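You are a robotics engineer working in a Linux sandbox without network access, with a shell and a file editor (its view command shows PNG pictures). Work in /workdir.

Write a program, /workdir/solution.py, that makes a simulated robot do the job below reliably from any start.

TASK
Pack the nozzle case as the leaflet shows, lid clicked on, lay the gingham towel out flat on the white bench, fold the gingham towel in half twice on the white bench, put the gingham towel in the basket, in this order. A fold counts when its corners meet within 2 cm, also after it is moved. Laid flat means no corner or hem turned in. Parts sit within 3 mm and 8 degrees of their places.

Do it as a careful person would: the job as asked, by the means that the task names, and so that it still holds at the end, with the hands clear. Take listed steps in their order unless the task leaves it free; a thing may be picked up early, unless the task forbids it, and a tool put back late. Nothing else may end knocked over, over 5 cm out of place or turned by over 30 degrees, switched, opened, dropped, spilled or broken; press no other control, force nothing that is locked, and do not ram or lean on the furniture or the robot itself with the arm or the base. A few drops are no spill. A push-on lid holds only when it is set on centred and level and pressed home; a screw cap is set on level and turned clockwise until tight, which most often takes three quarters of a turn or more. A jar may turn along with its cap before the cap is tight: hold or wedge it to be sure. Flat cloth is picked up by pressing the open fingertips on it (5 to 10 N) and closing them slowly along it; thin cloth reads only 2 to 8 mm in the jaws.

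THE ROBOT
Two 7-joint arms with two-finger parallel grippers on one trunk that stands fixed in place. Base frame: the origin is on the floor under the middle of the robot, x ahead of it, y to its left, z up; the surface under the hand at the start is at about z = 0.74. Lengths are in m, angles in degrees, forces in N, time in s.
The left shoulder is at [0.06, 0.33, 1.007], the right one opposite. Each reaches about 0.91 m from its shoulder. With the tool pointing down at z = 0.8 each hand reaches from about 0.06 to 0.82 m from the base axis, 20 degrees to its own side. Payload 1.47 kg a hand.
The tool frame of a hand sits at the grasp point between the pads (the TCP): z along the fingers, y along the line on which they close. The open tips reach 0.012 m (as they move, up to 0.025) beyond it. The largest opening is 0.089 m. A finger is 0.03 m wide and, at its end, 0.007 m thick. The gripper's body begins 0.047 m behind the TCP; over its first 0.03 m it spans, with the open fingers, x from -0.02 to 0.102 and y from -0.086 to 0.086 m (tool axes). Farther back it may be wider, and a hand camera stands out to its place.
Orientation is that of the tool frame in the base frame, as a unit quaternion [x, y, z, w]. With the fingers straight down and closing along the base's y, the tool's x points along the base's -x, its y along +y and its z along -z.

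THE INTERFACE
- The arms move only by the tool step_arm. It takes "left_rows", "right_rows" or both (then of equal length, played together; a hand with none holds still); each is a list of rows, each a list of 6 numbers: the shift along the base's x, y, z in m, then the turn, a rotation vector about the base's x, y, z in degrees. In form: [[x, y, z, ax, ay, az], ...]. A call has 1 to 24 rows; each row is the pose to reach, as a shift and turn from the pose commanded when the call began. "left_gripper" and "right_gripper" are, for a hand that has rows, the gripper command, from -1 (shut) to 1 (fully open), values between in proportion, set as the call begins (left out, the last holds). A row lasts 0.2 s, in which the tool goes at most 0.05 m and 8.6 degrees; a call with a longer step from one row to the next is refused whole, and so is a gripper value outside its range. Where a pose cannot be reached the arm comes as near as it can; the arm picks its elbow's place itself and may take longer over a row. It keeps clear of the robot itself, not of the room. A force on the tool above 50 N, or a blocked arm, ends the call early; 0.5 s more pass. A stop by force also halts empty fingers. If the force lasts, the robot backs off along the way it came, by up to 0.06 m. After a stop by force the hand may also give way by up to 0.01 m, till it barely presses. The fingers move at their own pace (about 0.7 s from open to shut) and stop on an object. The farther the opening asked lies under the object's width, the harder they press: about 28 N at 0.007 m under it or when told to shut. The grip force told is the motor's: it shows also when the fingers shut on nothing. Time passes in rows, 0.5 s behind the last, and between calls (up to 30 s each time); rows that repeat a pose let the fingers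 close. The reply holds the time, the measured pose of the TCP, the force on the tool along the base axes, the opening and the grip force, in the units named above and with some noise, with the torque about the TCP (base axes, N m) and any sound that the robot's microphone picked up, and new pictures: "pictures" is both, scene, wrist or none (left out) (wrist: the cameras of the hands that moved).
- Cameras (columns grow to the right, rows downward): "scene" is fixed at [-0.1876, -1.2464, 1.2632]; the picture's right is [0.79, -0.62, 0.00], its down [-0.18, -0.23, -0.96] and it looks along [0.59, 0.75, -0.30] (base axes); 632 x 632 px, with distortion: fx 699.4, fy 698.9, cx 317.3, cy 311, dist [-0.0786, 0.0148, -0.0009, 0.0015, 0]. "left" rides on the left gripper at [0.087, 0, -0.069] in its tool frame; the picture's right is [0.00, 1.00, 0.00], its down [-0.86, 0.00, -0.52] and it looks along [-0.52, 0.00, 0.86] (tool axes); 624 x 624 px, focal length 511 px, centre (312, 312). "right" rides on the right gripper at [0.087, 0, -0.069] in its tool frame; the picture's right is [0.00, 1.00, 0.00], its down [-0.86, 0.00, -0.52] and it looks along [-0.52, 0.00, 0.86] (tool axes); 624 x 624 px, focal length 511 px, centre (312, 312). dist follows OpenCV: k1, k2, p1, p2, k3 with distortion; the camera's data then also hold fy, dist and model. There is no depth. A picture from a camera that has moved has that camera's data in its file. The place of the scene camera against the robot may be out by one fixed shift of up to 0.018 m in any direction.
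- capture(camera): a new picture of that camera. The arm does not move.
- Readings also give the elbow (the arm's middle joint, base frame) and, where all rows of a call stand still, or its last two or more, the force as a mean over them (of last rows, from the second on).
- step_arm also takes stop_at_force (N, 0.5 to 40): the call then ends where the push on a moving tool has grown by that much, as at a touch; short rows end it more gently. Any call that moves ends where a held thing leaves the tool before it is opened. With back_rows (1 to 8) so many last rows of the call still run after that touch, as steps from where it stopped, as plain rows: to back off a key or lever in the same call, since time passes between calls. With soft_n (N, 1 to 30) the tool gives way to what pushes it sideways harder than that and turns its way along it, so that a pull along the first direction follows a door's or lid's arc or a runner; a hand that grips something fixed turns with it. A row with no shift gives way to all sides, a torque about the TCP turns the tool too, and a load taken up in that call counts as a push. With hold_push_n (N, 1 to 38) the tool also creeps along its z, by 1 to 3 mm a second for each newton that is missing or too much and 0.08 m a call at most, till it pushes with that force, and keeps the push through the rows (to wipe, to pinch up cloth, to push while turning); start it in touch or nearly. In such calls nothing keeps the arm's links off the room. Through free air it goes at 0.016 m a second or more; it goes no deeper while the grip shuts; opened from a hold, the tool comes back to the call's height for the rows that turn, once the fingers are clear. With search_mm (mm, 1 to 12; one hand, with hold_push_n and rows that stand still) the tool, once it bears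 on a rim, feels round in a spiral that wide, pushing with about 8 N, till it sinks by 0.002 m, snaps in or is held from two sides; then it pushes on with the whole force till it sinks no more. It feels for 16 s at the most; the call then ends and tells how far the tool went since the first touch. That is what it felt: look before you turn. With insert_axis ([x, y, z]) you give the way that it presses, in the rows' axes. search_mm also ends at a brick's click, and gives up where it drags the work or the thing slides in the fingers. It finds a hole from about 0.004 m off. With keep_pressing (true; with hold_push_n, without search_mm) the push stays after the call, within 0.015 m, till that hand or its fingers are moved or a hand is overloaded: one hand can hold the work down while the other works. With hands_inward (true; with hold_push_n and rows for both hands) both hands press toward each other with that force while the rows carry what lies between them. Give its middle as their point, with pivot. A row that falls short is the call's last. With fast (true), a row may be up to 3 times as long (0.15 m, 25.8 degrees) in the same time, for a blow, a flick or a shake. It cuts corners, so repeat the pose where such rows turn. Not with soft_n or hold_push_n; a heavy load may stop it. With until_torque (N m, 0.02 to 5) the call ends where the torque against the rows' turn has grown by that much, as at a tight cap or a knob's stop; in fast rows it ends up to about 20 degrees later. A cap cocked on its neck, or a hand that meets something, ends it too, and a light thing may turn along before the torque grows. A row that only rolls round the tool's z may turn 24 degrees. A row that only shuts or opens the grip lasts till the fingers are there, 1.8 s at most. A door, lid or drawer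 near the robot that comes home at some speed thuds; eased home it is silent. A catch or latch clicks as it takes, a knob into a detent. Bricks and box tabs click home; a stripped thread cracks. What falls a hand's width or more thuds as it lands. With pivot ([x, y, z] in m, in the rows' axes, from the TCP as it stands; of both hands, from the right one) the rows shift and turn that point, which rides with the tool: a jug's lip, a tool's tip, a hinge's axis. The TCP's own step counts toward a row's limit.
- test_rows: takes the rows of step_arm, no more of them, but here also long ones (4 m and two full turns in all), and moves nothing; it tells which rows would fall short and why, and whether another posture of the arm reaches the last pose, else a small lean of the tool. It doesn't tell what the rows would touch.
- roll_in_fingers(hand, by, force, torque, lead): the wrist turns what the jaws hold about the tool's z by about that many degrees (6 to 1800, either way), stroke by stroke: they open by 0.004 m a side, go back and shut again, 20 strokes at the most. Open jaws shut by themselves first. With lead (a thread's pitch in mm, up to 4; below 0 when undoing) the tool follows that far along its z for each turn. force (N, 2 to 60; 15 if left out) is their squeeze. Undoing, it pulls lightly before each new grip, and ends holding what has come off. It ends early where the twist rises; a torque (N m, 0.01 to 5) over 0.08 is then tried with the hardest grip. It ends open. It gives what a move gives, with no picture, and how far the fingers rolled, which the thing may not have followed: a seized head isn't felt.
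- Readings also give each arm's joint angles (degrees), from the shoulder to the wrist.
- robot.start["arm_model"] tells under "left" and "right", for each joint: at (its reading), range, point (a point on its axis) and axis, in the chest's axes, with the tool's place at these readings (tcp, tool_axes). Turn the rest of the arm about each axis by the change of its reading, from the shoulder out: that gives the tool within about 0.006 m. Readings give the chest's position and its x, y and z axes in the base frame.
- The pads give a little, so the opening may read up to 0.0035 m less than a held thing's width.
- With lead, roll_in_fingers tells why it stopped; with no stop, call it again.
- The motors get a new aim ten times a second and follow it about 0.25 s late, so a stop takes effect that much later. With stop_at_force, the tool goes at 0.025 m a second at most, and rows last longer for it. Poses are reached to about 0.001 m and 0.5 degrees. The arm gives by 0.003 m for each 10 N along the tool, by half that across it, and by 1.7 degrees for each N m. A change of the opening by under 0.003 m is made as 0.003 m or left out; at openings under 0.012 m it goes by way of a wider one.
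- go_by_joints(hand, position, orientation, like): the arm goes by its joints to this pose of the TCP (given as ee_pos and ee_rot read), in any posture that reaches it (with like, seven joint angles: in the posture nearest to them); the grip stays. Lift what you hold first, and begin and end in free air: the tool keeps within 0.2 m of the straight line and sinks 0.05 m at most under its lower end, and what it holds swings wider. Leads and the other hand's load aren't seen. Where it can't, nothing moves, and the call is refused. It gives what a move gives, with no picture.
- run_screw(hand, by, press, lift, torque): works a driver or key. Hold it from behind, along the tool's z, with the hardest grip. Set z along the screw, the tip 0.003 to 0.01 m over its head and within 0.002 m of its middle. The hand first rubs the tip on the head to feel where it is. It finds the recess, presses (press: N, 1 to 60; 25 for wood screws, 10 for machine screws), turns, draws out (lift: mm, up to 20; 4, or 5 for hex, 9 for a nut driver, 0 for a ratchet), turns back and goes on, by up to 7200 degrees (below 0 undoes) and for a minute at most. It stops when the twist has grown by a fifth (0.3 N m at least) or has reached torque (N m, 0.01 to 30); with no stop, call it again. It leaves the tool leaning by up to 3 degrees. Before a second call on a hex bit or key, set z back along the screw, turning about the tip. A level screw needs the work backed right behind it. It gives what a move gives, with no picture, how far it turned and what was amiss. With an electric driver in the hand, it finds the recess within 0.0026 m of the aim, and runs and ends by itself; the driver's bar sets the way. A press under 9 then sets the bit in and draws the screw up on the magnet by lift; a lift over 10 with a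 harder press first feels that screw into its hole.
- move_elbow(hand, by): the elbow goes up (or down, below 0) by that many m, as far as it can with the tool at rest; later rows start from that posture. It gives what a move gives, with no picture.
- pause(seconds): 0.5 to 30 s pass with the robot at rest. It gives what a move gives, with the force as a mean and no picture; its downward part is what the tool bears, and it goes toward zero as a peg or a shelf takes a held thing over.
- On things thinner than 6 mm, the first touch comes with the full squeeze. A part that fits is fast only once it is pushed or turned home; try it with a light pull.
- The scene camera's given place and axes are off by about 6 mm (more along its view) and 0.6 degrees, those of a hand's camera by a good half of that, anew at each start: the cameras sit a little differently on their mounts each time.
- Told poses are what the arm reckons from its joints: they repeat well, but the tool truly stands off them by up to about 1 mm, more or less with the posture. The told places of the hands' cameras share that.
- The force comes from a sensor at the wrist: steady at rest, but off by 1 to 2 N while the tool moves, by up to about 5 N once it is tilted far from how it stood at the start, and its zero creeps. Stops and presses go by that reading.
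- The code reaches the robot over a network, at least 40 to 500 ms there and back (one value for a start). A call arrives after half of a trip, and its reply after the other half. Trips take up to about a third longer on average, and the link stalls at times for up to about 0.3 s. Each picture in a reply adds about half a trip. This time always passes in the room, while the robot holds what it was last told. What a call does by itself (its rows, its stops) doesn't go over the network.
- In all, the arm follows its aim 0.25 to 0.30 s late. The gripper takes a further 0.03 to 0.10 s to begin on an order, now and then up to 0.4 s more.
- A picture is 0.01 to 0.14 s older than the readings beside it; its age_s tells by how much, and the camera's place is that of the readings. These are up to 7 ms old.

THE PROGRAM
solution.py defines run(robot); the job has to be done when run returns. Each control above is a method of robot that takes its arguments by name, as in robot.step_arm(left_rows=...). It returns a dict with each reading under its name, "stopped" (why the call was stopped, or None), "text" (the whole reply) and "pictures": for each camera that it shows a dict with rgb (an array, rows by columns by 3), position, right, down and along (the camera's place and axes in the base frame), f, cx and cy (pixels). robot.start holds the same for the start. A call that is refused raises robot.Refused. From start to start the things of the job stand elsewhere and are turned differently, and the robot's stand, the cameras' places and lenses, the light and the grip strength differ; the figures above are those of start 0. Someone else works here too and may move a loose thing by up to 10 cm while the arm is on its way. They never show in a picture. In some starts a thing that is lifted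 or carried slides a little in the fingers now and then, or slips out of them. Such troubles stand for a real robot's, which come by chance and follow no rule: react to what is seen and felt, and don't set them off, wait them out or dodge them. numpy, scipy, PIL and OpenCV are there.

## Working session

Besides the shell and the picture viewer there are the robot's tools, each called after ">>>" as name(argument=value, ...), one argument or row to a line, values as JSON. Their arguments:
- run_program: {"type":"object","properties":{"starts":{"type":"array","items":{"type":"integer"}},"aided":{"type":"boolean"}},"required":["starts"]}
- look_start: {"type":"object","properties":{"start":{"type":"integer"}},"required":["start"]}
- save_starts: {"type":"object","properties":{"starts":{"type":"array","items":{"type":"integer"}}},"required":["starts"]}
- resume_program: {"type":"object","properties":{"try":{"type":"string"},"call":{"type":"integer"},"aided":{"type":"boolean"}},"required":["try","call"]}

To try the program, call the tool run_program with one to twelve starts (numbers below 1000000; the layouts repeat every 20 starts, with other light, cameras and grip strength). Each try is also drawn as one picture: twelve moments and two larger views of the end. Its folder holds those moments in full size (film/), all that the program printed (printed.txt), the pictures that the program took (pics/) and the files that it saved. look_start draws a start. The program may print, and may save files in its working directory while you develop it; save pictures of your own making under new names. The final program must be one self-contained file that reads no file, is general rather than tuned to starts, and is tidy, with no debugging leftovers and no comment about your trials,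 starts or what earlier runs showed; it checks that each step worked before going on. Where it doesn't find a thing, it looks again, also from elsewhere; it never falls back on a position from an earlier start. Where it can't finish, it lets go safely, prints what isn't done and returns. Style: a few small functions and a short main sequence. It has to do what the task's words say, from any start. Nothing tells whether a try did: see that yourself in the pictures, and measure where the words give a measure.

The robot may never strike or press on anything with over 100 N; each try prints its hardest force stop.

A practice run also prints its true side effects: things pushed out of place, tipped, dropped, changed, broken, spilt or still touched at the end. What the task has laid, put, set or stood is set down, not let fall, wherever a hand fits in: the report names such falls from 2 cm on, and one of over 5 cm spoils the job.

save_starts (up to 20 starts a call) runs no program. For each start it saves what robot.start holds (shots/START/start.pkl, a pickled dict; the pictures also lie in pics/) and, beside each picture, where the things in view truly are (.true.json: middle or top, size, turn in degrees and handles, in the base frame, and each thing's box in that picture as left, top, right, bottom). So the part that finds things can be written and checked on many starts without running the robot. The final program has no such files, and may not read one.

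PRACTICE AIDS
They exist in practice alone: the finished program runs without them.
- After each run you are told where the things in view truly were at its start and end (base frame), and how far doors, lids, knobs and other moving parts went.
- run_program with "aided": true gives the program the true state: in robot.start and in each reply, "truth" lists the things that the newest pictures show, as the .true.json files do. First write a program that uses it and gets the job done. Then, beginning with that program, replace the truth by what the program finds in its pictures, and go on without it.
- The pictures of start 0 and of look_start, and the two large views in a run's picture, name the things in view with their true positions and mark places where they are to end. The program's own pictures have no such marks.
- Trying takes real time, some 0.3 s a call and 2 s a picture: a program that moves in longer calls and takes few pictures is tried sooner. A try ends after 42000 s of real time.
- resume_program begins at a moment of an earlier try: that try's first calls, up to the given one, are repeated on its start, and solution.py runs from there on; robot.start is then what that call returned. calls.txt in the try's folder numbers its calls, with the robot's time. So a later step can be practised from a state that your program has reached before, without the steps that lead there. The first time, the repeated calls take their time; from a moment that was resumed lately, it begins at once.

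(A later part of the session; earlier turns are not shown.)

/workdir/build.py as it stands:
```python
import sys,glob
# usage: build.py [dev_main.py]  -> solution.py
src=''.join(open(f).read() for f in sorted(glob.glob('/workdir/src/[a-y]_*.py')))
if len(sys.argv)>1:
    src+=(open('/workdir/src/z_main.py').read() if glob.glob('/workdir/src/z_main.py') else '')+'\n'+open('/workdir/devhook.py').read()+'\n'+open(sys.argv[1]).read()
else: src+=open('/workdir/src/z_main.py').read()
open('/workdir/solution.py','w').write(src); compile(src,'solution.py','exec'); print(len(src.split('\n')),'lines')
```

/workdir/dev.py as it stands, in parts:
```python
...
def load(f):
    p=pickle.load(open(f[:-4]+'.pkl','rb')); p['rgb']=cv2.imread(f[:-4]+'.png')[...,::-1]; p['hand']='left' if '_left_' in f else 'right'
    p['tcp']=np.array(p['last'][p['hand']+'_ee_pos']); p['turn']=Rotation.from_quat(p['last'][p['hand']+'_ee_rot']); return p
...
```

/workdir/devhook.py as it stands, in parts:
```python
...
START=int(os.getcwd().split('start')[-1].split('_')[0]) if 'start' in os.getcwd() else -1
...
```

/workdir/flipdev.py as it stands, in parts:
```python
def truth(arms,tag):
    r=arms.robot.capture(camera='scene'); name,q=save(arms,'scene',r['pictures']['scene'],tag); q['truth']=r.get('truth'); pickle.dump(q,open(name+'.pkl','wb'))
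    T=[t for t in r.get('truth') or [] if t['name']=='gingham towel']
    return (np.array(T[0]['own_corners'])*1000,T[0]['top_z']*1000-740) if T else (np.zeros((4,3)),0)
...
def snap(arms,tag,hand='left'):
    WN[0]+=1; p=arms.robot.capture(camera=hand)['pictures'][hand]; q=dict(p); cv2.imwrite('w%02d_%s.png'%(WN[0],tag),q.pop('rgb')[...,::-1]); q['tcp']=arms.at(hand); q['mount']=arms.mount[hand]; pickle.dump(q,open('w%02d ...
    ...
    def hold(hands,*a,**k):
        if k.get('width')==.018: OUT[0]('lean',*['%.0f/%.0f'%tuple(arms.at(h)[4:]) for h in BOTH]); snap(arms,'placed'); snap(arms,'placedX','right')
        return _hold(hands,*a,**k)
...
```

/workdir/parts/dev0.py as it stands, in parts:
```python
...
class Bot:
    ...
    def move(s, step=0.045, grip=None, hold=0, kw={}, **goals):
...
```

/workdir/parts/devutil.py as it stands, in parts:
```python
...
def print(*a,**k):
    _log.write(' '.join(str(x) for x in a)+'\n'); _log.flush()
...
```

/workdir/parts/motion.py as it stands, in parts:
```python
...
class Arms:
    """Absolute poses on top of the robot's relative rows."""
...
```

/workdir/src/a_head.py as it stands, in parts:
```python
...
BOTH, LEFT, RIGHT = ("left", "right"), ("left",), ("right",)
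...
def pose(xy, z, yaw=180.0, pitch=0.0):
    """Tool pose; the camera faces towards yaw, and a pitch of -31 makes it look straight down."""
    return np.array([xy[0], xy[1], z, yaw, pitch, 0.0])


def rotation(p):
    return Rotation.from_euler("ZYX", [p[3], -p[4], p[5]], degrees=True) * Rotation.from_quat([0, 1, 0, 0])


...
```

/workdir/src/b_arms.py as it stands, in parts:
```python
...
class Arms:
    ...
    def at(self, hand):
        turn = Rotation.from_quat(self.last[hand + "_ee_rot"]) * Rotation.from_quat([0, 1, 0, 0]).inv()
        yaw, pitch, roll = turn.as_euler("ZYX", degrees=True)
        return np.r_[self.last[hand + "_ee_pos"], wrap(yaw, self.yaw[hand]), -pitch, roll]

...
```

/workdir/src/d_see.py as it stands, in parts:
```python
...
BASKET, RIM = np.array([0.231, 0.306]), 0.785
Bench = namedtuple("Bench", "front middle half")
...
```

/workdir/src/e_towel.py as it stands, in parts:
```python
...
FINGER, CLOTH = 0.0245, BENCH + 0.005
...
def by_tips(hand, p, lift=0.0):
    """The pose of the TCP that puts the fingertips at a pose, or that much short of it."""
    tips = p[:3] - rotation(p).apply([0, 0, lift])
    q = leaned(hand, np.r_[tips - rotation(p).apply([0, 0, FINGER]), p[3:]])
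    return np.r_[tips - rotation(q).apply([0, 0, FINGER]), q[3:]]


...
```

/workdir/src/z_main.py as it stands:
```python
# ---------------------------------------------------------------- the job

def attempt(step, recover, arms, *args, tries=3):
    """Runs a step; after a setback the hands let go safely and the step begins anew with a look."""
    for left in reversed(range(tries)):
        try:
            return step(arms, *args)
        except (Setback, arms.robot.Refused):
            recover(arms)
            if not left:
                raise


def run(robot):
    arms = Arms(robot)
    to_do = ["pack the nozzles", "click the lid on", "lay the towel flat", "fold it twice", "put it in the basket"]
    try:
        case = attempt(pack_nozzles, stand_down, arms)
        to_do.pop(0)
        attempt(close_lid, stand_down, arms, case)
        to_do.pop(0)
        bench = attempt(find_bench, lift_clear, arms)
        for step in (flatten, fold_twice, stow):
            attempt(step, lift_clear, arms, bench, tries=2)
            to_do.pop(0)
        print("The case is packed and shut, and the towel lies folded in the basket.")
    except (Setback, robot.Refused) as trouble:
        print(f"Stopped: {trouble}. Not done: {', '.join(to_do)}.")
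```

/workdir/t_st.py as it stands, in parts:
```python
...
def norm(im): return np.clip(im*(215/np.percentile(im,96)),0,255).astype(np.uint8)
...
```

```bash
cd /workdir && cat src/d_see.py && cat m_cl.py flipdev.py devhook.py sum4.py
```

```text
# ---------------------------------------------------------------- seeing the bench, the towel and the basket

TOWEL = np.array([0.473, 0.312])
BASKET, RIM = np.array([0.231, 0.306]), 0.785
Bench = namedtuple("Bench", "front middle half")


def disc(mm):
    return cv2.getStructuringElement(cv2.MORPH_ELLIPSE, (2 * mm + 1, 2 * mm + 1))


class Plan:
    """A view redrawn from straight above, one pixel a millimetre, with x down the rows."""

    def __init__(self, view, centre=None, half=(300, 330), z=BENCH + 0.002):
        self.origin = (view.position[:2] + [0.04, 0] if centre is None else centre) - np.array(half) / 1000
        points = at_height(self.origin + np.mgrid[:2 * half[0] + 1, :2 * half[1] + 1].transpose(1, 2, 0) / 1000, z)
        white = np.median(view.rgb[view.grey > np.percentile(view.grey, 85)], 0)
        pixels = np.float32(view.project(points))
        rgb = cv2.remap(view.rgb / white, pixels, None, cv2.INTER_LINEAR, borderValue=(0.7,) * 3)
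        red, green, blue = np.log(cv2.GaussianBlur(rgb, (0, 0), 1) + 0.06).transpose(2, 0, 1)
        self.grey, self.brown = (red + green + blue) / 3, green - blue
        self.pink = np.minimum(red - green, (red + 2 * blue) / 3 - green + 0.03)

    def towel(self):
        red = cv2.dilate(cv2.erode(np.uint8(self.pink > 0.26), disc(1)), disc(22))
        return cv2.morphologyEx(red * (self.pink > 0.075), cv2.MORPH_CLOSE, disc(14))

    def outline(self, mask):
        """The outline of the largest patch of a mask, in the base frame; None if there is none to speak of."""
        outlines = cv2.findContours(np.uint8(mask), cv2.RETR_EXTERNAL, cv2.CHAIN_APPROX_NONE)[0]
        outlines = [outline for outline in outlines if cv2.contourArea(outline) > 0.01 * mask.size]
        return self.origin + max(outlines, key=cv2.contourArea)[:, 0, ::-1] / 1000 if outlines else None


def free_bench(view):
    """The bench's front edge, and the middle and half the width of the free space around the towel, or None."""
    plan = Plan(view)
    towel = plan.towel()
    if plan.outline(towel) is None:
        return None
    middle = int(np.nonzero(towel)[1].mean())
    profile = np.median(np.exp(plan.grey[:, max(middle - 120, 0):middle + 120]), 1)
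    front = np.argmax(profile[6:350] - profile[:344]) + 3
    grey = cv2.GaussianBlur(plan.grey, (0, 0), 1)
    edges = (np.abs(2 * grey - np.roll(grey, 4, 1) - np.roll(grey, -4, 1)) > 0.12) > cv2.dilate(towel, disc(25))
    taken = np.r_[0, np.flatnonzero(edges[front + 40:front + 340].sum(0) > 8), len(grey.T)]
    right, left = plan.origin[1] + np.array([taken[taken <= middle].max(), taken[taken > middle].min()]) / 1000
    return Bench(plan.origin[0] + front / 1000, (left + right) / 2, (left - right) / 2)


def find_basket(view):
    """The middle of the basket and the heading of its length; None unless all of it is seen."""
    plan = Plan(view, z=RIM)
    outline = plan.outline(cv2.morphologyEx(np.uint8(plan.brown > 0.2), cv2.MORPH_OPEN, disc(2)))
    if outline is not None:
        centre, size, angle = cv2.minAreaRect(np.float32(outline))
        if np.all(np.abs(np.sort(size) - BASKET) < 0.015):
            return np.r_[centre, wrap(angle + 90 * (size[0] < size[1]), period=180)]


Shape = namedtuple("Shape", "outline corners sides blunt area")


def towel_shape(view, z=BENCH + 0.002):
    """The towel's corners (near left, near right, far right, far left), the sides after them and how blunt they are."""
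    plan = Plan(view, z=z)
    outline = plan.outline(plan.towel())
    if outline is None:
        return None
    outwards = wrap(cv2.minAreaRect(np.float32(outline))[2], period=90) + np.array([135, 225, 315, 45])
    corners = outline[np.argmax(outline @ unit(outwards).T, 0)]
    blunt = []
    for corner, outward in zip(corners, outwards):
        around = outline[np.linalg.norm(outline - corner, axis=1) < 0.06] - corner
        blunt.append((around @ unit(outward + np.array([-45, 45])).T).max(0).sum() / np.sqrt(2))
    sides = np.linalg.norm(np.roll(corners, -1, 0) - corners, axis=1)
    return Shape(outline, corners, sides, np.array(blunt), cv2.contourArea(np.float32(outline)) / TOWEL.prod())


def lies_in(shape, basket):
    if shape is None or shape.area < 0.2:
        return False
    return np.all(np.abs((shape.outline - basket[:2]) @ unit(basket[2] + np.array([90, 0])).T) < BASKET / 2 + 0.004)


def middle_line(shape):
    """The near and far ends of the line half way between the towel's left and right sides."""
    near, far = shape.corners[:2].mean(0), shape.corners[2:].mean(0)
    axes, length = unit(heading(far - near) + np.array([0, 90])), np.linalg.norm(far - near)
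    local = (shape.outline - near) @ axes.T
    local = local[np.abs(local[:, 0] / length - 0.5) < 0.4]
    line = np.mean([np.polyfit(*local[local[:, 1] * side > 0].T, 1) for side in (-1, 1)], 0)
    return [near + np.array([along, np.polyval(line, along)]) @ axes for along in (0, length)]


def corner_shift(close, corner, outward, z=BENCH + 0.002, within=0.025):
    """How far a corner of the towel lies off its expected place in a close view; None if it is not there."""
    plan = Plan(close, corner, (int(1000 * within) + 35,) * 2, z)
    outline = plan.outline(plan.towel())
    if outline is not None:
        astray = np.maximum(np.linalg.norm(outline - corner, axis=1) - within - 0.005, 0)
        out = (outline - corner) @ unit(outward) - astray / 2
        shift = outline[out > out.max() - 0.0015].mean(0) - corner
        return shift if np.linalg.norm(shift) < within else None


def edge_shift(close, spot, outward):
    """How far the edge of the folded towel lies beyond a spot in a close view; None if it is not there."""
    plan = Plan(close, spot, (40, 60), BENCH + 0.007)
    outline = plan.outline(plan.towel())
    if outline is not None:
        out, along = ((outline - spot) @ unit(outward + np.array([0, 90])).T).T
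        shift = out[np.abs(along) < 0.015].max(initial=-1)
        return shift * unit(outward) if abs(shift) < 0.025 else None


def weave_shift(close, far, spot):
    """How far the checks at a spot of a far view lie off it in a close view; None unless the two agree."""
    fit = cv2.matchTemplate(Plan(close, spot, (41, 41)).pink, Plan(far, spot, (30, 30)).pink, cv2.TM_CCOEFF_NORMED)
    return (np.array(np.unravel_index(fit.argmax(), fit.shape)) - 11) / 1000 if fit.max() > 0.55 else None


exec(open('/workdir/m_log.py').read())
V={}
class Timeout(BaseException): pass
_play2=Arms.play
def play2(self,*a,**k):
    if self.last['time_s']>LIMIT: raise Timeout()
    return _play2(self,*a,**k)
Arms.play=play2
_run=run
LIMIT=560
def pack_nozzles(arms): return None
def close_lid(arms,case): arms.move({'right':pose((0.45,-0.33),0.9,150)})
def run(robot):
    try: _run(robot)
    except Timeout: log('TIMEOUT'); print('timeout')
def truth(arms,tag):
    r=arms.robot.capture(camera='scene'); name,q=save(arms,'scene',r['pictures']['scene'],tag); q['truth']=r.get('truth'); pickle.dump(q,open(name+'.pkl','wb'))
    T=[t for t in r.get('truth') or [] if t['name']=='gingham towel']
    return (np.array(T[0]['own_corners'])*1000,T[0]['top_z']*1000-740) if T else (np.zeros((4,3)),0)
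OUT=[print]
def tell(arms,tag):
    C,top=truth(arms,tag); R=(C-C.mean(0)).round().astype(int)
    OUT[0](tag,'%.0f/%.0f'%tuple(max(np.linalg.norm((a-b)[:k]) for a in C for b in C) for k in (2,3)),'y',*R[:,1],'x',*R[:,0],'z',*(C[:,2]-740).round().astype(int),'t%.0f'%top,'o',*['%.1f'%(arms.opening(h)*1000) for h in BOTH])
WN=[0]
def snap(arms,tag,hand='left'):
    WN[0]+=1; p=arms.robot.capture(camera=hand)['pictures'][hand]; q=dict(p); cv2.imwrite('w%02d_%s.png'%(WN[0],tag),q.pop('rgb')[...,::-1]); q['tcp']=arms.at(hand); q['mount']=arms.mount[hand]; pickle.dump(q,open('w%02d_%s.pk'%(WN[0],tag),'wb'))
ARMS=[None]; INFLIP=[0]
_cs=corner_shift
def corner_shift(close,corner,outward,*z):
    r=_cs(close,corner,outward,*z)
    if INFLIP[0]:
        C,_=truth(ARMS[0],'x'); seen=(corner+(0 if r is None else r))*1000; near=C[np.argsort(np.linalg.norm(C[:,:2]-seen,axis=1))[:2],:2]
        WN[0]+=1; cv2.imwrite('w%02d_see.png'%WN[0],close.rgb[...,::-1].astype("uint8")); pickle.dump((close.__dict__|{'rgb':close.rgb.astype('uint8'),'grey':None},corner,outward,z),open('w%02d_see.pk'%WN[0],'wb'))
        SEEN.append('(%s|%s)'%('None' if r is None else '%.0f,%.0f'%tuple(r*1000),'%.0f,%.0f'%tuple(seen-near.mean(0)) if np.linalg.norm(seen-near.mean(0))<60 else ''))
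    return r
SEEN=[]
_ts=take_side
def take_side(arms,shape):
    r=_ts(arms,shape); snap(arms,'shut'); C,_=truth(arms,'shut'); C=C[np.argsort(np.linalg.norm(C[:,:2]-r*1000,axis=1))[:2]]
    OUT[0]('shut',*['%.0f,%.0f,%.0f'%tuple(c-np.r_[r*1000,740]) for c in C[np.argsort(-C[:,2])]],'o',*['%.1f'%(arms.opening(h)*1000) for h in BOTH]); return r
_fa=fold_again
def fold_again(arms,bench,view,shape):
    ARMS[0]=arms; INFLIP[0]=1; SEEN.clear(); tell(arms,'once')
    _hold=arms.hold
    def hold(hands,*a,**k):
        if k.get('width')==.018: OUT[0]('lean',*['%.0f/%.0f'%tuple(arms.at(h)[4:]) for h in BOTH]); snap(arms,'placed'); snap(arms,'placedX','right')
        return _hold(hands,*a,**k)
    arms.hold=hold
    try: _fa(arms,bench,view,shape)
    finally: INFLIP[0]=0; del arms.hold; OUT[0]('seen',*SEEN)
    tell(arms,'laid')
FILM=[0]
_carry0=carry
def carry(arms,grip,stops,**o):
    if not FILM[0]: return _carry0(arms,grip,stops,**o)
    snap(arms,'c')
    for s in stops:
        mid=np.mean(list(grip.values()),0)[:3]
        if len(stops)==4 and s is not stops[-1]: grip=_carry0(arms,grip,[(*(mid+s[:3])/2,0)],**o); truth(arms,'carry'); snap(arms,'c')
        grip=_carry0(arms,grip,[s],**o); truth(arms,'carry')
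    return grip
def mark(arms,tag,hand='left'): tell(arms,tag) if tag not in ('down',) else truth(arms,tag); snap(arms,tag,hand)
_rel=release
def release(arms,grip,*a):
    if arms.at('left')[1]>.3 and len(grip)==1: OUT[0]('end o %.1f'%(arms.opening('left')*1000)); snap(arms,'end')
    _rel(arms,grip,*a)
import pickle, os, time, builtins
np.set_printoptions(precision=4, suppress=True, linewidth=200)
START=int(os.getcwd().split('start')[-1].split('_')[0]) if 'start' in os.getcwd() else -1
T0=time.time(); _log=open('log.txt','a'); _n=[0]; TRUTH={}
def log(*a):
    _log.write(' '.join(str(x) for x in a)+'\n'); _log.flush()
def short(x):
    if isinstance(x,(Arms,View)): return ''
    if hasattr(x,'_fields') and hasattr(x,'name'): return x.name
    if isinstance(x,(tuple,list)): return '('+' '.join(short(y) for y in x)+')'
    if isinstance(x,dict): return '{'+' '.join(k[0]+':'+short(y) for k,y in x.items())+'}'
    if isinstance(x,np.ndarray) and x.size>16: return 'arr'
    if isinstance(x,float): return '%.4f'%x
    if callable(x): return ''
    return str(x).replace('\n','')
def trace(*names):
    for name in names:
        def wrapf(f,name=name):
            def g(*a,**k):
                try: r=f(*a,**k)
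                except Exception as e: log('  !',name,short(a),'RAISED',repr(e)[:200]); raise
                log('  >',name,short(a)[:150],'=',short(r)[:300]); return r
            return g
        globals()[name]=wrapf(globals()[name])
_look=Arms.look
def save(self,cam,p,tag):
    _n[0]+=1; name=f'{_n[0]:03d}_{cam}_{tag}'; q=dict(p); rgb=q.pop('rgb'); cv2.imwrite(name+'.png',rgb[...,::-1])
    q['last']={k:x for k,x in self.last.items() if k not in('pictures','truth','text','arm_model')}; q['mount']=self.mount.get(cam); return name,q
def look(self,hand):
    import sys
    v=_look(self,hand); fr=sys._getframe(1)
    name,q=save(self,hand,self.last['pictures'][hand],fr.f_code.co_name.replace('<','').replace('>','')); q['truth']=self.last.get('truth'); pickle.dump(q,open(name+'.pkl','wb'))
    log('LOOK',name,'t=',self.last['time_s'],'real=%.0f'%(time.time()-T0),'mountq %.2f'%self.mount[hand][1]); logtruth(q['truth'])
    return v
Arms.look=look
def scene(self,tag):
    r=self.robot.capture(camera='scene'); name,q=save(self,'scene',r['pictures']['scene'],tag); q['truth']=r.get('truth'); pickle.dump(q,open(name+'.pkl','wb')); log('SCENE',name); logtruth(q['truth'])
def logtruth(T):
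    for t in T or []:
        if t['name']=='gingham towel':
            s=str(t['own_corners'])+' top %s open %s'%(t['top_z'],t['lies_open'])
            if TRUTH.get('towel')!=s: TRUTH['towel']=s; log('     TRUE towel',s)
        elif 'nozzle' in t['name'] and 'leaflet' not in t['name']:
            key=(t['name'],)+tuple(np.round(np.array(t['centre'])/0.004).astype(int))
            if key not in TRUTH: TRUTH[key]=1; log('     TRUE',t['name'],t['centre'],t['yaw'],'tilt',t['tilt'],t['foot_top_z'])
_play=Arms.play
def play(self,rows,width=None,**o):
    try: return _play(self,rows,width,**o)
    finally:
        l=self.last
        if 'pictures' not in o: log('   ',l['time_s'],*[f"{h[0]}{np.round(self.at(h),4).tolist()[:3]}y{self.at(h)[3]:.0f} F{l[h+'_contact_force']} o{l[h+'_opening']*1000:.1f} e{np.round(l[h+'_elbow'],2).tolist()}" for h in rows],'' if width is None else 'w%.3f'%width,o or '',('STOP '+l['stopped'][:110]) if l['stopped'] else '',*[x for x in l['text'].split('\n') if x.startswith('heard') or 'leant' in x])
Arms.play=play
import sys,glob,re
# sum4.py RUN [starts]: one compact story per try
for d in sorted(glob.glob(f'runs/{sys.argv[1]}_*')):
    if len(sys.argv)>2 and d[-2:] not in sys.argv[2:]: continue
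    out=[]
    for l in open(d+'/log.txt'):
        l=l.strip(); w=l.split()
        if l.startswith('STATE') and (w[1].startswith(('spread','start')) or w[1] in('flat',) or 'miss' in w[1]): out.append(w[1].replace('spread','')+':'+w[-1][1:4 if w[-1][0]=='0' else 3] if w[-1][0]=='0' else w[1].replace('spread','')+':1')
        elif l.startswith('TELL'):
            if w[1]=='once': out.append('\n   once y%s x%s z%s'%(','.join(w[4:8]),','.join(w[9:13]),','.join(w[14:18])))
            elif w[1] in('laid','basket'): out.append('%s %s y%s x%s z%s'%(w[1].upper(),w[2],','.join(w[4:8]),','.join(w[9:13]),','.join(w[14:18])))
            elif w[1]=='shut': out.append('Y'+w[-2]+' X'+w[-1])
            elif w[1]=='crease': out.append('cr'+w[-2]+'/'+w[-1])
            elif w[1]=='end': out.append('end'+w[-1])
        elif l.startswith(('SETBACK','TIMEOUT')): out.append('!'+re.sub(r"Setback|[()']|SETBACK ",'',l)[:48])
        elif l.startswith('STEP') and w[1] in('put_down',): out.append('[pd]')
    print(d[-4:],*out)
```

```bash
cd /workdir && python3 sum4.py 087; cat t_st.py; cat m_log.py; cat f3var.py m_f3.py q3.py
```

```text
1502 start:.21 f1:.85 n1:.95 n-1:1 flat:1 
   once y161,147,-157,-150 x5,-7,-1,2 z10,11,1,9 Y3.6 X6.8 LAID 19/19 y-12,2,4,6 x-2,0,0,2 z5,4,1,3 cr5.2/3.9 end5.2 !stow the towel does not lie folded on the bench  !TIMEOUT
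1504 start:.21 f1:.90 n1:.98 flat:.99 
   once y158,156,-157,-157 x5,-2,-3,-1 z8,1,1,13 Y2.6 X4.8 LAID 11/23 y-2,8,-3,-2 x-2,-2,1,2 z12,21,1,10 cr3.8/3.5 end4.5 BASKET 17/24 y-4,12,-4,-4 x-2,3,-1,0 z16,24,6,14
1506 start:.21 f1:.97 n1:.99 flat:1 
   once y158,156,-160,-154 x4,0,-4,2 z6,1,5,8 Y2.7 X4.0 LAID 23/23 y-12,3,2,6 x-9,5,-1,6 z6,17,2,6 cr4.4/4.4 !stow stopped in row 4 left hand: the arm was blo fold2miss:.26 cr4.8/3.6 !stow stopped in row 4 left hand: the arm was blo
1507 start:.21 f1:.86 n1:.27 n1:.27 [pd] f1miss:.27 [pd] f1miss:.27 [pd] f1miss:.27 [pd] f1miss:.27 [pd] f1miss:.27 !flatten the towel does not lie flat f1miss:.27 [pd] f1miss:.27 [pd] f1miss:.27 [pd] f1miss:.27 [pd] f1miss:.27 [pd] f1miss:.27 [pd] f1miss:.27 [pd] f1miss:.27 !flatten the towel does not lie flat
1510 start:.21 f1:.93 n1:1 flat:1 
   once y158,158,-160,-154 x4,-1,-1,-1 z4,3,5,12 Y3.5 X6.6 LAID 20/20 y-11,-3,6,8 x-3,-1,1,2 z6,6,4,5 cr3.2/2.8 end3.8 BASKET 32/32 y-19,-5,11,13 x-1,2,-1,0 z7,7,9,10
1511 start:.21 f1:.95 n1:.99 flat:1 
   once y157,157,-157,-158 x6,-3,-2,0 z11,9,7,10 Y2.3 X6.5 LAID 16/16 y-9,-2,5,5 x-3,-1,1,4 z8,10,6,9 cr3.6/4.3 !stow a pose was out of reach
1512 start:.21 f1:.94 n1:.99 flat:1 
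   once y156,158,-158,-157 x2,0,0,-2 z3,1,1,15 Y2.7 X6.1 LAID 9/13 y-4,4,1,0 x-4,2,2,0 z9,14,1,7 cr4.2/3.4 end4.2 BASKET 13/14 y-6,6,2,-2 x-2,4,1,-3 z13,18,6,10
1513 start:.21 f1:.90 [pd] n1miss:.90 [pd] n1miss:.90 n1:.99 flat:1 
   once y156,153,-153,-156 x12,10,-22,0 z2,1,1,27 Y3.2 X4.7 !fold_again a pose was out of reach [pd] fold2miss:.38 fold2miss:.38 [pd] f1missmiss:.41 [pd] f1miss:.41 [pd] f1miss:.41 [pd] f1miss:.41 [pd] f1miss:.41 [pd] f1miss:.41 [pd] f1miss:.41 !flatten the towel does not lie flat f1miss:.41 f1miss:.41 [pd] f1miss:.41 [pd] f1miss:.41 [pd] f1miss:.41 [pd] f1miss:.41 [pd] f1miss:.41 [pd] f1miss:.41 [pd] f1miss:.41 !flatten the towel does not lie flat
1514 start:.21 f1:.89 n1:.94 n-1:.99 flat:1 
   once y-162,-154,160,156 x1,5,-1,-5 z1,5,7,1 Y2.3 X2.0 LAID 30/31 y-4,9,-14,8 x2,6,-14,6 z1,3,10,22 cr3.6/2.6 end4.0 BASKET 42/42 y1,15,-22,6 x0,6,-13,6 z6,8,13,18
1516 start:.21 f1:.90 n1:.99 flat:.99 
   once y159,154,-160,-154 x4,-1,-2,-2 z4,4,1,13 Y3.2 X3.8 LAID 14/14 y-5,7,-3,2 x-4,4,0,0 z11,10,1,9 cr3.5/3.2 end3.5 BASKET 18/18 y-5,8,-2,-1 x-2,10,-5,-4 z11,9,6,9
1517 start:.21 f1:.87 n1:.94 n-1:.99 flat:1 
   once y158,156,-160,-154 x3,4,-3,-4 z2,1,6,14 Y2.7 X6.7 LAID 11/13 y-6,3,1,3 x-4,2,1,2 z14,12,7,7 cr3.5/3.2 !stow stopped in row 4 left hand: the arm was blo !TIMEOUT
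1518 start:.21 f1:.84 n1:.95 flat:1 
   once y155,161,-157,-160 x6,1,-3,-3 z1,1,1,8 !fold_again missed a layer of the towel [pd] fold2miss:.50 
   once y154,160,-156,-158 x10,7,-8,-9 z1,1,1,8 Y2.4 X6.4 LAID 6/17 y-3,0,3,-1 x-1,1,0,1 z17,17,1,3 cr9.6/2.0 end4.0 BASKET 13/15 y-4,3,2,-1 x5,6,-6,-6 z14,14,6,9
import cv2,glob,numpy as np,sys,pickle
from t_pk import top
# t_st.py RUN wristtags scenetags [ntop]: strip of wrist pictures, scene crops and the last top views
def norm(im): return np.clip(im*(215/np.percentile(im,96)),0,255).astype(np.uint8)
def sc(f,h=80):
    p=pickle.load(open(f[:-4]+'.pkl','rb')); im=cv2.imread(f); t=[t for t in p['truth'] or [] if t['name']=='gingham towel']
    if not t: return im
    q=(np.array(t[0]['centre'])+[0,0,.02]-p['position'])@np.array([p['right'],p['down'],p['along']]).T; c=p['f']*q[:2]/q[2]+[p['cx'],p['cy']]; s=300/2/h
    return norm(cv2.warpAffine(im,np.array([[s,0,150-s*c[0]],[0,s,150-s*c[1]]]),(300,300),flags=cv2.INTER_CUBIC))
if __name__=='__main__':
  ims=[]
  for run in sys.argv[1].split(','):
   for d in sorted(glob.glob(f'runs/{run}*')):
    tag=lambda f:f.split('_')[-1][:-4]; n=len(ims)
    ims+=[norm(cv2.imread(f)[130:520,117:507]) for f in sorted(glob.glob(d+'/w*.png')) if tag(f) in sys.argv[2].split(',')]
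    ims+=[sc(f) for f in sorted(glob.glob(d+'/[0-9]*_scene_*.png')) if tag(f) in sys.argv[3].split(',')]
    k=int(sys.argv[4]) if len(sys.argv)>4 else 1
    for f in sorted(glob.glob(d+'/[0-9]*_left_*.png'))[::-1][:k][::-1]:
        try: ims.append(top(f))
        except Exception: ims.append(cv2.imread(f))
    ims[n:]=[cv2.resize(i,(220,220),interpolation=cv2.INTER_AREA) for i in ims[n:]]
    if len(ims)>n: cv2.putText(ims[n],d[-4:],(3,14),0,.5,(255,0,0),1)
  c=6; ims+=[ims[0]*0]*(-len(ims)%c)
  cv2.imwrite('v/a.png',np.vstack([np.hstack(ims[i:i+c]) for i in range(0,len(ims),c)]))
trace('free_bench','find_basket','weave_shift','corner_shift','edge_shift','touch_down')
TAG=['start']; STAGE=['']
_survey=survey
def survey(arms,bench):
    view,s=_survey(arms,bench)
    log('STATE',TAG[0],np.round(s.sides*1000).astype(int).tolist(),np.round(s.blunt*1000).astype(int).tolist(),'%.3f'%s.area); return view,s
def after(name,tag=None,state=None):
    f=globals()[name]
    def g(arms,*a,**k):
        if state: TAG[0]=state(*a)
        try: r=f(arms,*a,**k)
        except Setback as e: log('MISS',name,e); TAG[0]+='miss'; raise
        if name=='stretch': log('GAP %.0f'%((r['left'][1]-r['right'][1])*1000))
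        if tag and STAGE[0]: scene(arms,tag+STAGE[0])
        return r
    globals()[name]=g
after('pinch','pinched'); after('lay','laid'); after('stretch'); after('take_crease','pinched')
after('spread',state=lambda b,s,side,flip:f'spread{"nf"[int(flip)]}{side}'); after('iron',state=lambda *a:'wiped'); after('knead_corner',state=lambda s,i,inset,*a:'flat' if inset<.03 else 'tease%d'%i)
after('fold_once',state=lambda *a:'fold1'); after('fold_again',state=lambda *a:'fold2'); after('centre')
_carry=carry
def carry(arms,grip,stops,**o):
    r=_carry(arms,grip,stops,**o)
    if STAGE[0] and (o.get('rest') or STAGE[0]=='3'): scene(arms,'hang'+STAGE[0])
    return r

def stage(name,tag):
    f=globals()[name]
    def g(arms,*a,**k):
        STAGE[0]=tag; log('STEP',name,arms.last['time_s'])
        try: return f(arms,*a,**k)
        except Exception as e: log('SETBACK',name,repr(e)[:150]); raise
    globals()[name]=g
for n,t in (('pack_nozzles',''),('close_lid',''),('flatten',''),('fold_once','1'),('fold_again','2'),('stow','3'),('stand_down',''),('put_down','')): stage(n,t)
trace('find_box','pick_nozzle','held_foot','set_nozzle','empty_pegs','pick_lid','press_lid','align_lid')
_to_basket=to_basket
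def to_basket(arms,*a):
    log('   w0.000 hold_push  o%.1f'%(arms.opening('left')*1000)); log('SCENE x_pinched3'); _to_basket(arms,*a)
_lies_in=lies_in
def lies_in(s,b):
    r=_lies_in(s,b)
    if r: log('STATE basket',np.round(s.sides*1000).astype(int).tolist())
    return r
def experiment(arms,bench,v):
    P.update({k:x for k,x in v.items() if k in P}); FILM[0]=v.get('film')
    fold_again(arms,bench,*survey(arms,bench))
    if v.get('stow'): stow(arms,bench); tell(arms,'basket')
_tk=take_crease; NT=[0]
def take_crease(arms,shape):
    NT[0]+=1
    if NT[0]>1: raise KeyError('second try')
    return _tk(arms,shape)
import json
exec(open('/workdir/flipdev.py').read())
exec(open('/workdir/f3var.py').read())
def run(robot):
    Q=json.load(open('/workdir/queue.json')); v=Q.pop(0); json.dump(Q,open('/workdir/queue.json','w')); print(v)
    arms=Arms(robot); arms.yaw={'left':180,'right':180}
    class R: start=pickle.load(open(f'/workdir/shots/{START}/start.pkl','rb'))
    arms.mount={h:(m[0],1) for h,m in Arms(R).mount.items()}
    bench=Bench(*v['bench']) if 'bench' in v else None
    if bench is None:
        bench=find_bench(arms); print('bench',*['%.4f'%x for x in bench])
    arms.elbow_limit=bench.middle+bench.half+BASKET[0]-.06
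    try: experiment(arms,bench,v)
    except (Setback,KeyError) as e: print('SETBACK',e)
import json,sys
Q=json.load(open('/workdir/queue.json'))
json.dump(Q+[eval('dict('+a+')') for a in sys.argv[1:]],open('/workdir/queue.json','w'))
```

```bash
cd /workdir && for d in runs/087_*; do echo ${d: -4}; grep -E "^TELL (shut|seen|lean|laid)" $d/log.txt | cut -c6-110; done
```

```text
1502
shut -6,6,16 -5,1,8 o 3.6 6.8
lean -20/-45 20/30
seen (-7,0|) (0,-7|3,4) (3,9|) (-4,2|1,2)
laid 19/19 y -12 2 4 6 x -2 0 0 2 z 5 4 1 3 t25 o 17.9 17.7
1504
shut -9,-2,7 -4,-4,1 o 2.6 4.8
lean -20/-45 20/30
seen (2,1|) (-9,-2|2,0) (-25,-3|3,2) (-9,2|) (-14,-7|-3,2)
laid 11/23 y -2 8 -3 -2 x -2 -2 1 2 z 12 21 1 10 t22 o 17.9 17.9
1506
shut -10,3,15 -3,6,1 o 2.7 4.0
lean -20/-45 20/30
seen (-11,-1|) (1,-5|5,-2) (-10,19|) (-6,2|1,4)
laid 23/23 y -12 3 2 6 x -9 5 -1 6 z 6 17 2 6 t38 o 17.6 18.1
1507
1510
shut -5,4,14 -7,2,11 o 3.5 6.6
lean -20/-45 20/30
seen (-8,-2|) (3,-7|3,-3) (-6,9|) (-6,-1|-0,2)
laid 20/20 y -11 -3 6 8 x -3 -1 1 2 z 6 6 4 5 t21 o 17.8 17.5
1511
shut -9,3,14 -10,2,11 o 2.3 6.5
lean -20/-45 20/30
seen (-1,-2|) (-6,-4|3,-2) (-9,6|) (-16,-9|-0,1)
laid 16/16 y -9 -2 5 5 x -3 -1 1 4 z 8 10 6 9 t23 o 17.6 18.0
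1512
shut -10,-0,12 -7,1,10 o 2.7 6.1
lean -20/-45 20/30
seen (-5,2|) (-2,-1|3,-0) (-13,6|) (-13,-8|1,2)
laid 9/13 y -4 4 1 0 x -4 2 2 0 z 9 14 1 7 t22 o 17.5 17.5
1513
shut -10,1,13 -8,1,10 o 3.2 4.7
seen (-3,-1|) (-1,-7|0,-3) (-16,10|) (-20,-8|-0,4)
1514
shut -17,-3,8 -1,2,1 o 2.3 2.0
lean -20/-45 20/30
seen (1,1|) (1,-1|11,-4) (-4,-5|) (-13,-20|-4,-6)
laid 30/31 y -4 9 -14 8 x 2 6 -14 6 z 1 3 10 22 t34 o 18.2 18.5
1516
shut -11,1,13 -8,1,10 o 3.2 3.8
lean -20/-45 20/30
seen (-2,2|) (-3,-1|2,0) (-12,4|) (-15,-7|1,2)
laid 14/14 y -5 7 -3 2 x -4 4 0 0 z 11 10 1 9 t24 o 17.8 17.8
1517
shut -8,1,13 -7,1,10 o 2.7 6.7
lean -20/-45 20/30
seen (-3,-1|) (3,-4|-0,-2) (-7,8|) (-11,-5|-1,2)
laid 11/13 y -6 3 1 3 x -4 2 1 2 z 14 12 7 7 t24 o 17.5 17.5
1518
seen (1,-3|) (-14,0|1,1) (None|30,-1) (None|30,0)
shut -3,-2,6 -3,-13,5 o 2.4 6.4
lean -20/-45 20/30
seen (-8,-3|) (4,-5|1,3) (-20,10|) (-12,-14|-2,0)
laid 6/17 y -3 0 3 -1 x -1 1 0 1 z 17 17 1 3 t23 o 17.6 18.0
```

```bash
cd /workdir && cat > t_dep.py <<'E'
import glob,pickle,sys,numpy as np
from scipy.spatial.transform import Rotation as R
# t_dep.py RUN tags: held corners in the left tool frame (along, across, depth from tips)
for d in sorted(glob.glob(f'runs/{sys.argv[1]}_*')):
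    out=[]
    for f in sorted(glob.glob(d+'/[0-9]*_scene_*.pkl')):
        tag=f.split('_')[-1][:-4]
        if tag not in sys.argv[2].split(','): continue
        p=pickle.load(open(f,'rb')); l=p['last']; T=[t for t in p['truth'] or [] if t['name']=='gingham towel']
        if not T or not .0015<l['left_opening']<.02: continue
        C=np.array(T[0]['own_corners']); r=R.from_quat(l['left_ee_rot']); tip=np.array(l['left_ee_pos'])+r.apply([0,0,.0245])
        L=r.inv().apply(C-tip)*1000; i=np.argsort(np.linalg.norm(L,axis=1))[:2]; i=np.sort(i)
        s=tag+' '+' '.join('%.0f,%.0f,%.0f'%(-L[k,0],L[k,1],-L[k,2]) for k in i)
        if s not in out: out.append(s)
    print(d[-4:],' | '.join(out))
E
python3 t_dep.py 087 shut,x
```

```text
1502 shut -28,-1,9 -27,-0,-1 | x -28,0,8 -27,-1,0
1504 shut -23,-1,-3 -27,-0,-10 | x -22,8,-8 -21,-6,-16
1506 shut -23,0,7 -31,-7,-5 | x -23,1,6 -30,-11,-4
1507 
1510 shut -28,0,6 -26,-0,3 | x -28,0,6 -26,-1,3
1511 shut -25,1,6 -23,-0,3 | x -24,0,6 -24,-1,3
1512 shut -22,0,3 -26,-1,1 | x -22,0,2 -26,-1,1
1513 shut -22,1,5 -24,-0,2 | x -23,0,4 -25,-0,3
1514 shut -14,-1,-1 -31,-3,-7 | x -14,-1,-1 -29,-13,-17
1516 shut -22,0,5 -25,-0,2 | x -22,0,4 -25,-1,1
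1517 shut -25,1,4 -26,-0,1 | x -25,0,3 -27,-1,1
1518 shut -24,10,-9 -28,1,-3 | x -26,4,-11 -27,-4,-4
```

```bash
cd /workdir && cat callof.py; ls runs/087_start1510 | grep -E "placed|see" ; grep -n "w0.018" runs/087_start1510/log.txt | cut -c1-260 | tail -3; T=$(grep "w0.018" runs/087_start1510/log.txt | tail -1 | awk '{print $1}'); grep -n -B8 -A3 " $T" runs/087_start1510/calls.txt | cut -c1-150 | head -30
```

```text
import sys,glob
# callof.py RUNDIR pic... : the call that took that picture
N=sorted({int(f.split('/')[-1].split('_')[0]) for f in glob.glob(f'runs/{sys.argv[1]}/pics/*.png')}); C=[l.split() for l in open(f'runs/{sys.argv[1]}/calls.txt')]
for p in sys.argv[2:]:
    c=int(p)-N.index(int(p)); print(sys.argv[1],p,'->',c,' '.join(' '.join(x) for x in C[c-2:c+2]))
w01_see.pk
w01_see.png
w02_see.pk
w02_see.png
w04_see.pk
w04_see.png
w05_see.pk
w05_see.png
w06_placed.pk
w06_placed.png
w07_placedX.pk
w07_placedX.png
161:    241.6 r[0.6145, 0.0645, 0.7664]y358 F[-0.1, -0.8, 8.3] o16.8 e[0.31, -0.21, 1.12] l[0.3557, 0.073, 0.7668]y178 F[-0.5, -1.1, 7.9] o17.1 e[0.13, 0.27, 1.29] w0.018 {'hold_push_n': 8} 
212:    318.4 l[0.5356, 0.0076, 0.7741]y174 F[0.0, -0.1, 0.4] o17.8 e[0.2, 0.11, 1.15] r[0.3394, 0.0338, 0.7771]y354 F[0.1, -0.1, 0.0] o17.5 e[0.15, -0.22, 1.27] w0.018  
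161-161 310.9 s step_arm
162-162 311.8 s step_arm
163-163 312.0 s capture
164-164 312.2 s capture
165-165 315.0 s step_arm
166-166 317.0 s step_arm
167-167 317.1 s capture
168-168 317.3 s capture
169:169 318.4 s step_arm
170-170 321.7 s step_arm
171-171 324.0 s step_arm
172-172 324.1 s capture
```

```bash
cd /workdir && cat > f3var.py <<'E'
def tips(arms,hand):
    p=arms.at(hand); return np.r_[p[:3]+rotation(p).apply([0,0,FINGER]),p[3:]]
BASE=[None]
def rel(arms,tag):
    C,top=truth(arms,tag)
    if BASE[0] is None: BASE[0]=C[2:].mean(0)*[1,1,0]+[0,0,740]
    R=(C-BASE[0]).round().astype(int); print(tag,'y',*R[:,1],'x',*R[:,0],'z',*R[:,2],'t%.0f'%top)
def experiment(arms,bench,v):
    arms.yaw={'left':180,'right':360}
    g={h:tips(arms,h) for h in BOTH}; rel(arms,'placed'); print('tip',(g['left'][:3]*1000-BASE[0]).round())
    for hands in v.get('order',[BOTH]):
        gg={h:g[h] for h in hands}
        arms.hold(gg,width=v.get('w',.018)); rel(arms,'open'); snap(arms,'open',hands[0])
        arms.move({h:by_tips(h,p,.025) for h,p in gg.items()},step=v.get('step',.048)); rel(arms,'back')
        arms.move({h:pose(arms.at(h),arms.at(h)[2]+.06,p[3]) for h,p in gg.items()}); rel(arms,'up')
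    snap(arms,'up'); snap(arms,'up','right')
E
cat > m_f3.py <<'E'
import json
exec(open('/workdir/flipdev.py').read())
exec(open('/workdir/f3var.py').read())
def run(robot):
    Q=json.load(open('/workdir/queue.json')); v=Q.pop(0); json.dump(Q,open('/workdir/queue.json','w')); print(v)
    arms=Arms(robot); arms.yaw={'left':180,'right':180}
    if os.path.exists(f'/workdir/shots/{START}/start.pkl'):
        class R: start=pickle.load(open(f'/workdir/shots/{START}/start.pkl','rb'))
        arms.mount={h:(m[0],1) for h,m in Arms(R).mount.items()}
    bench=Bench(*v.get('bench',(.3,.05,.255)))
    arms.elbow_limit=bench.middle+bench.half+BASKET[0]-.06
    try: experiment(arms,bench,v)
    except (Setback,KeyError) as e: print('SETBACK',e)
E
echo '[]' > queue.json; python3 q3.py "w=.018" "order=[['right'],['left']]"; python3 build.py m_f3.py
```

```text
1232 lines
```

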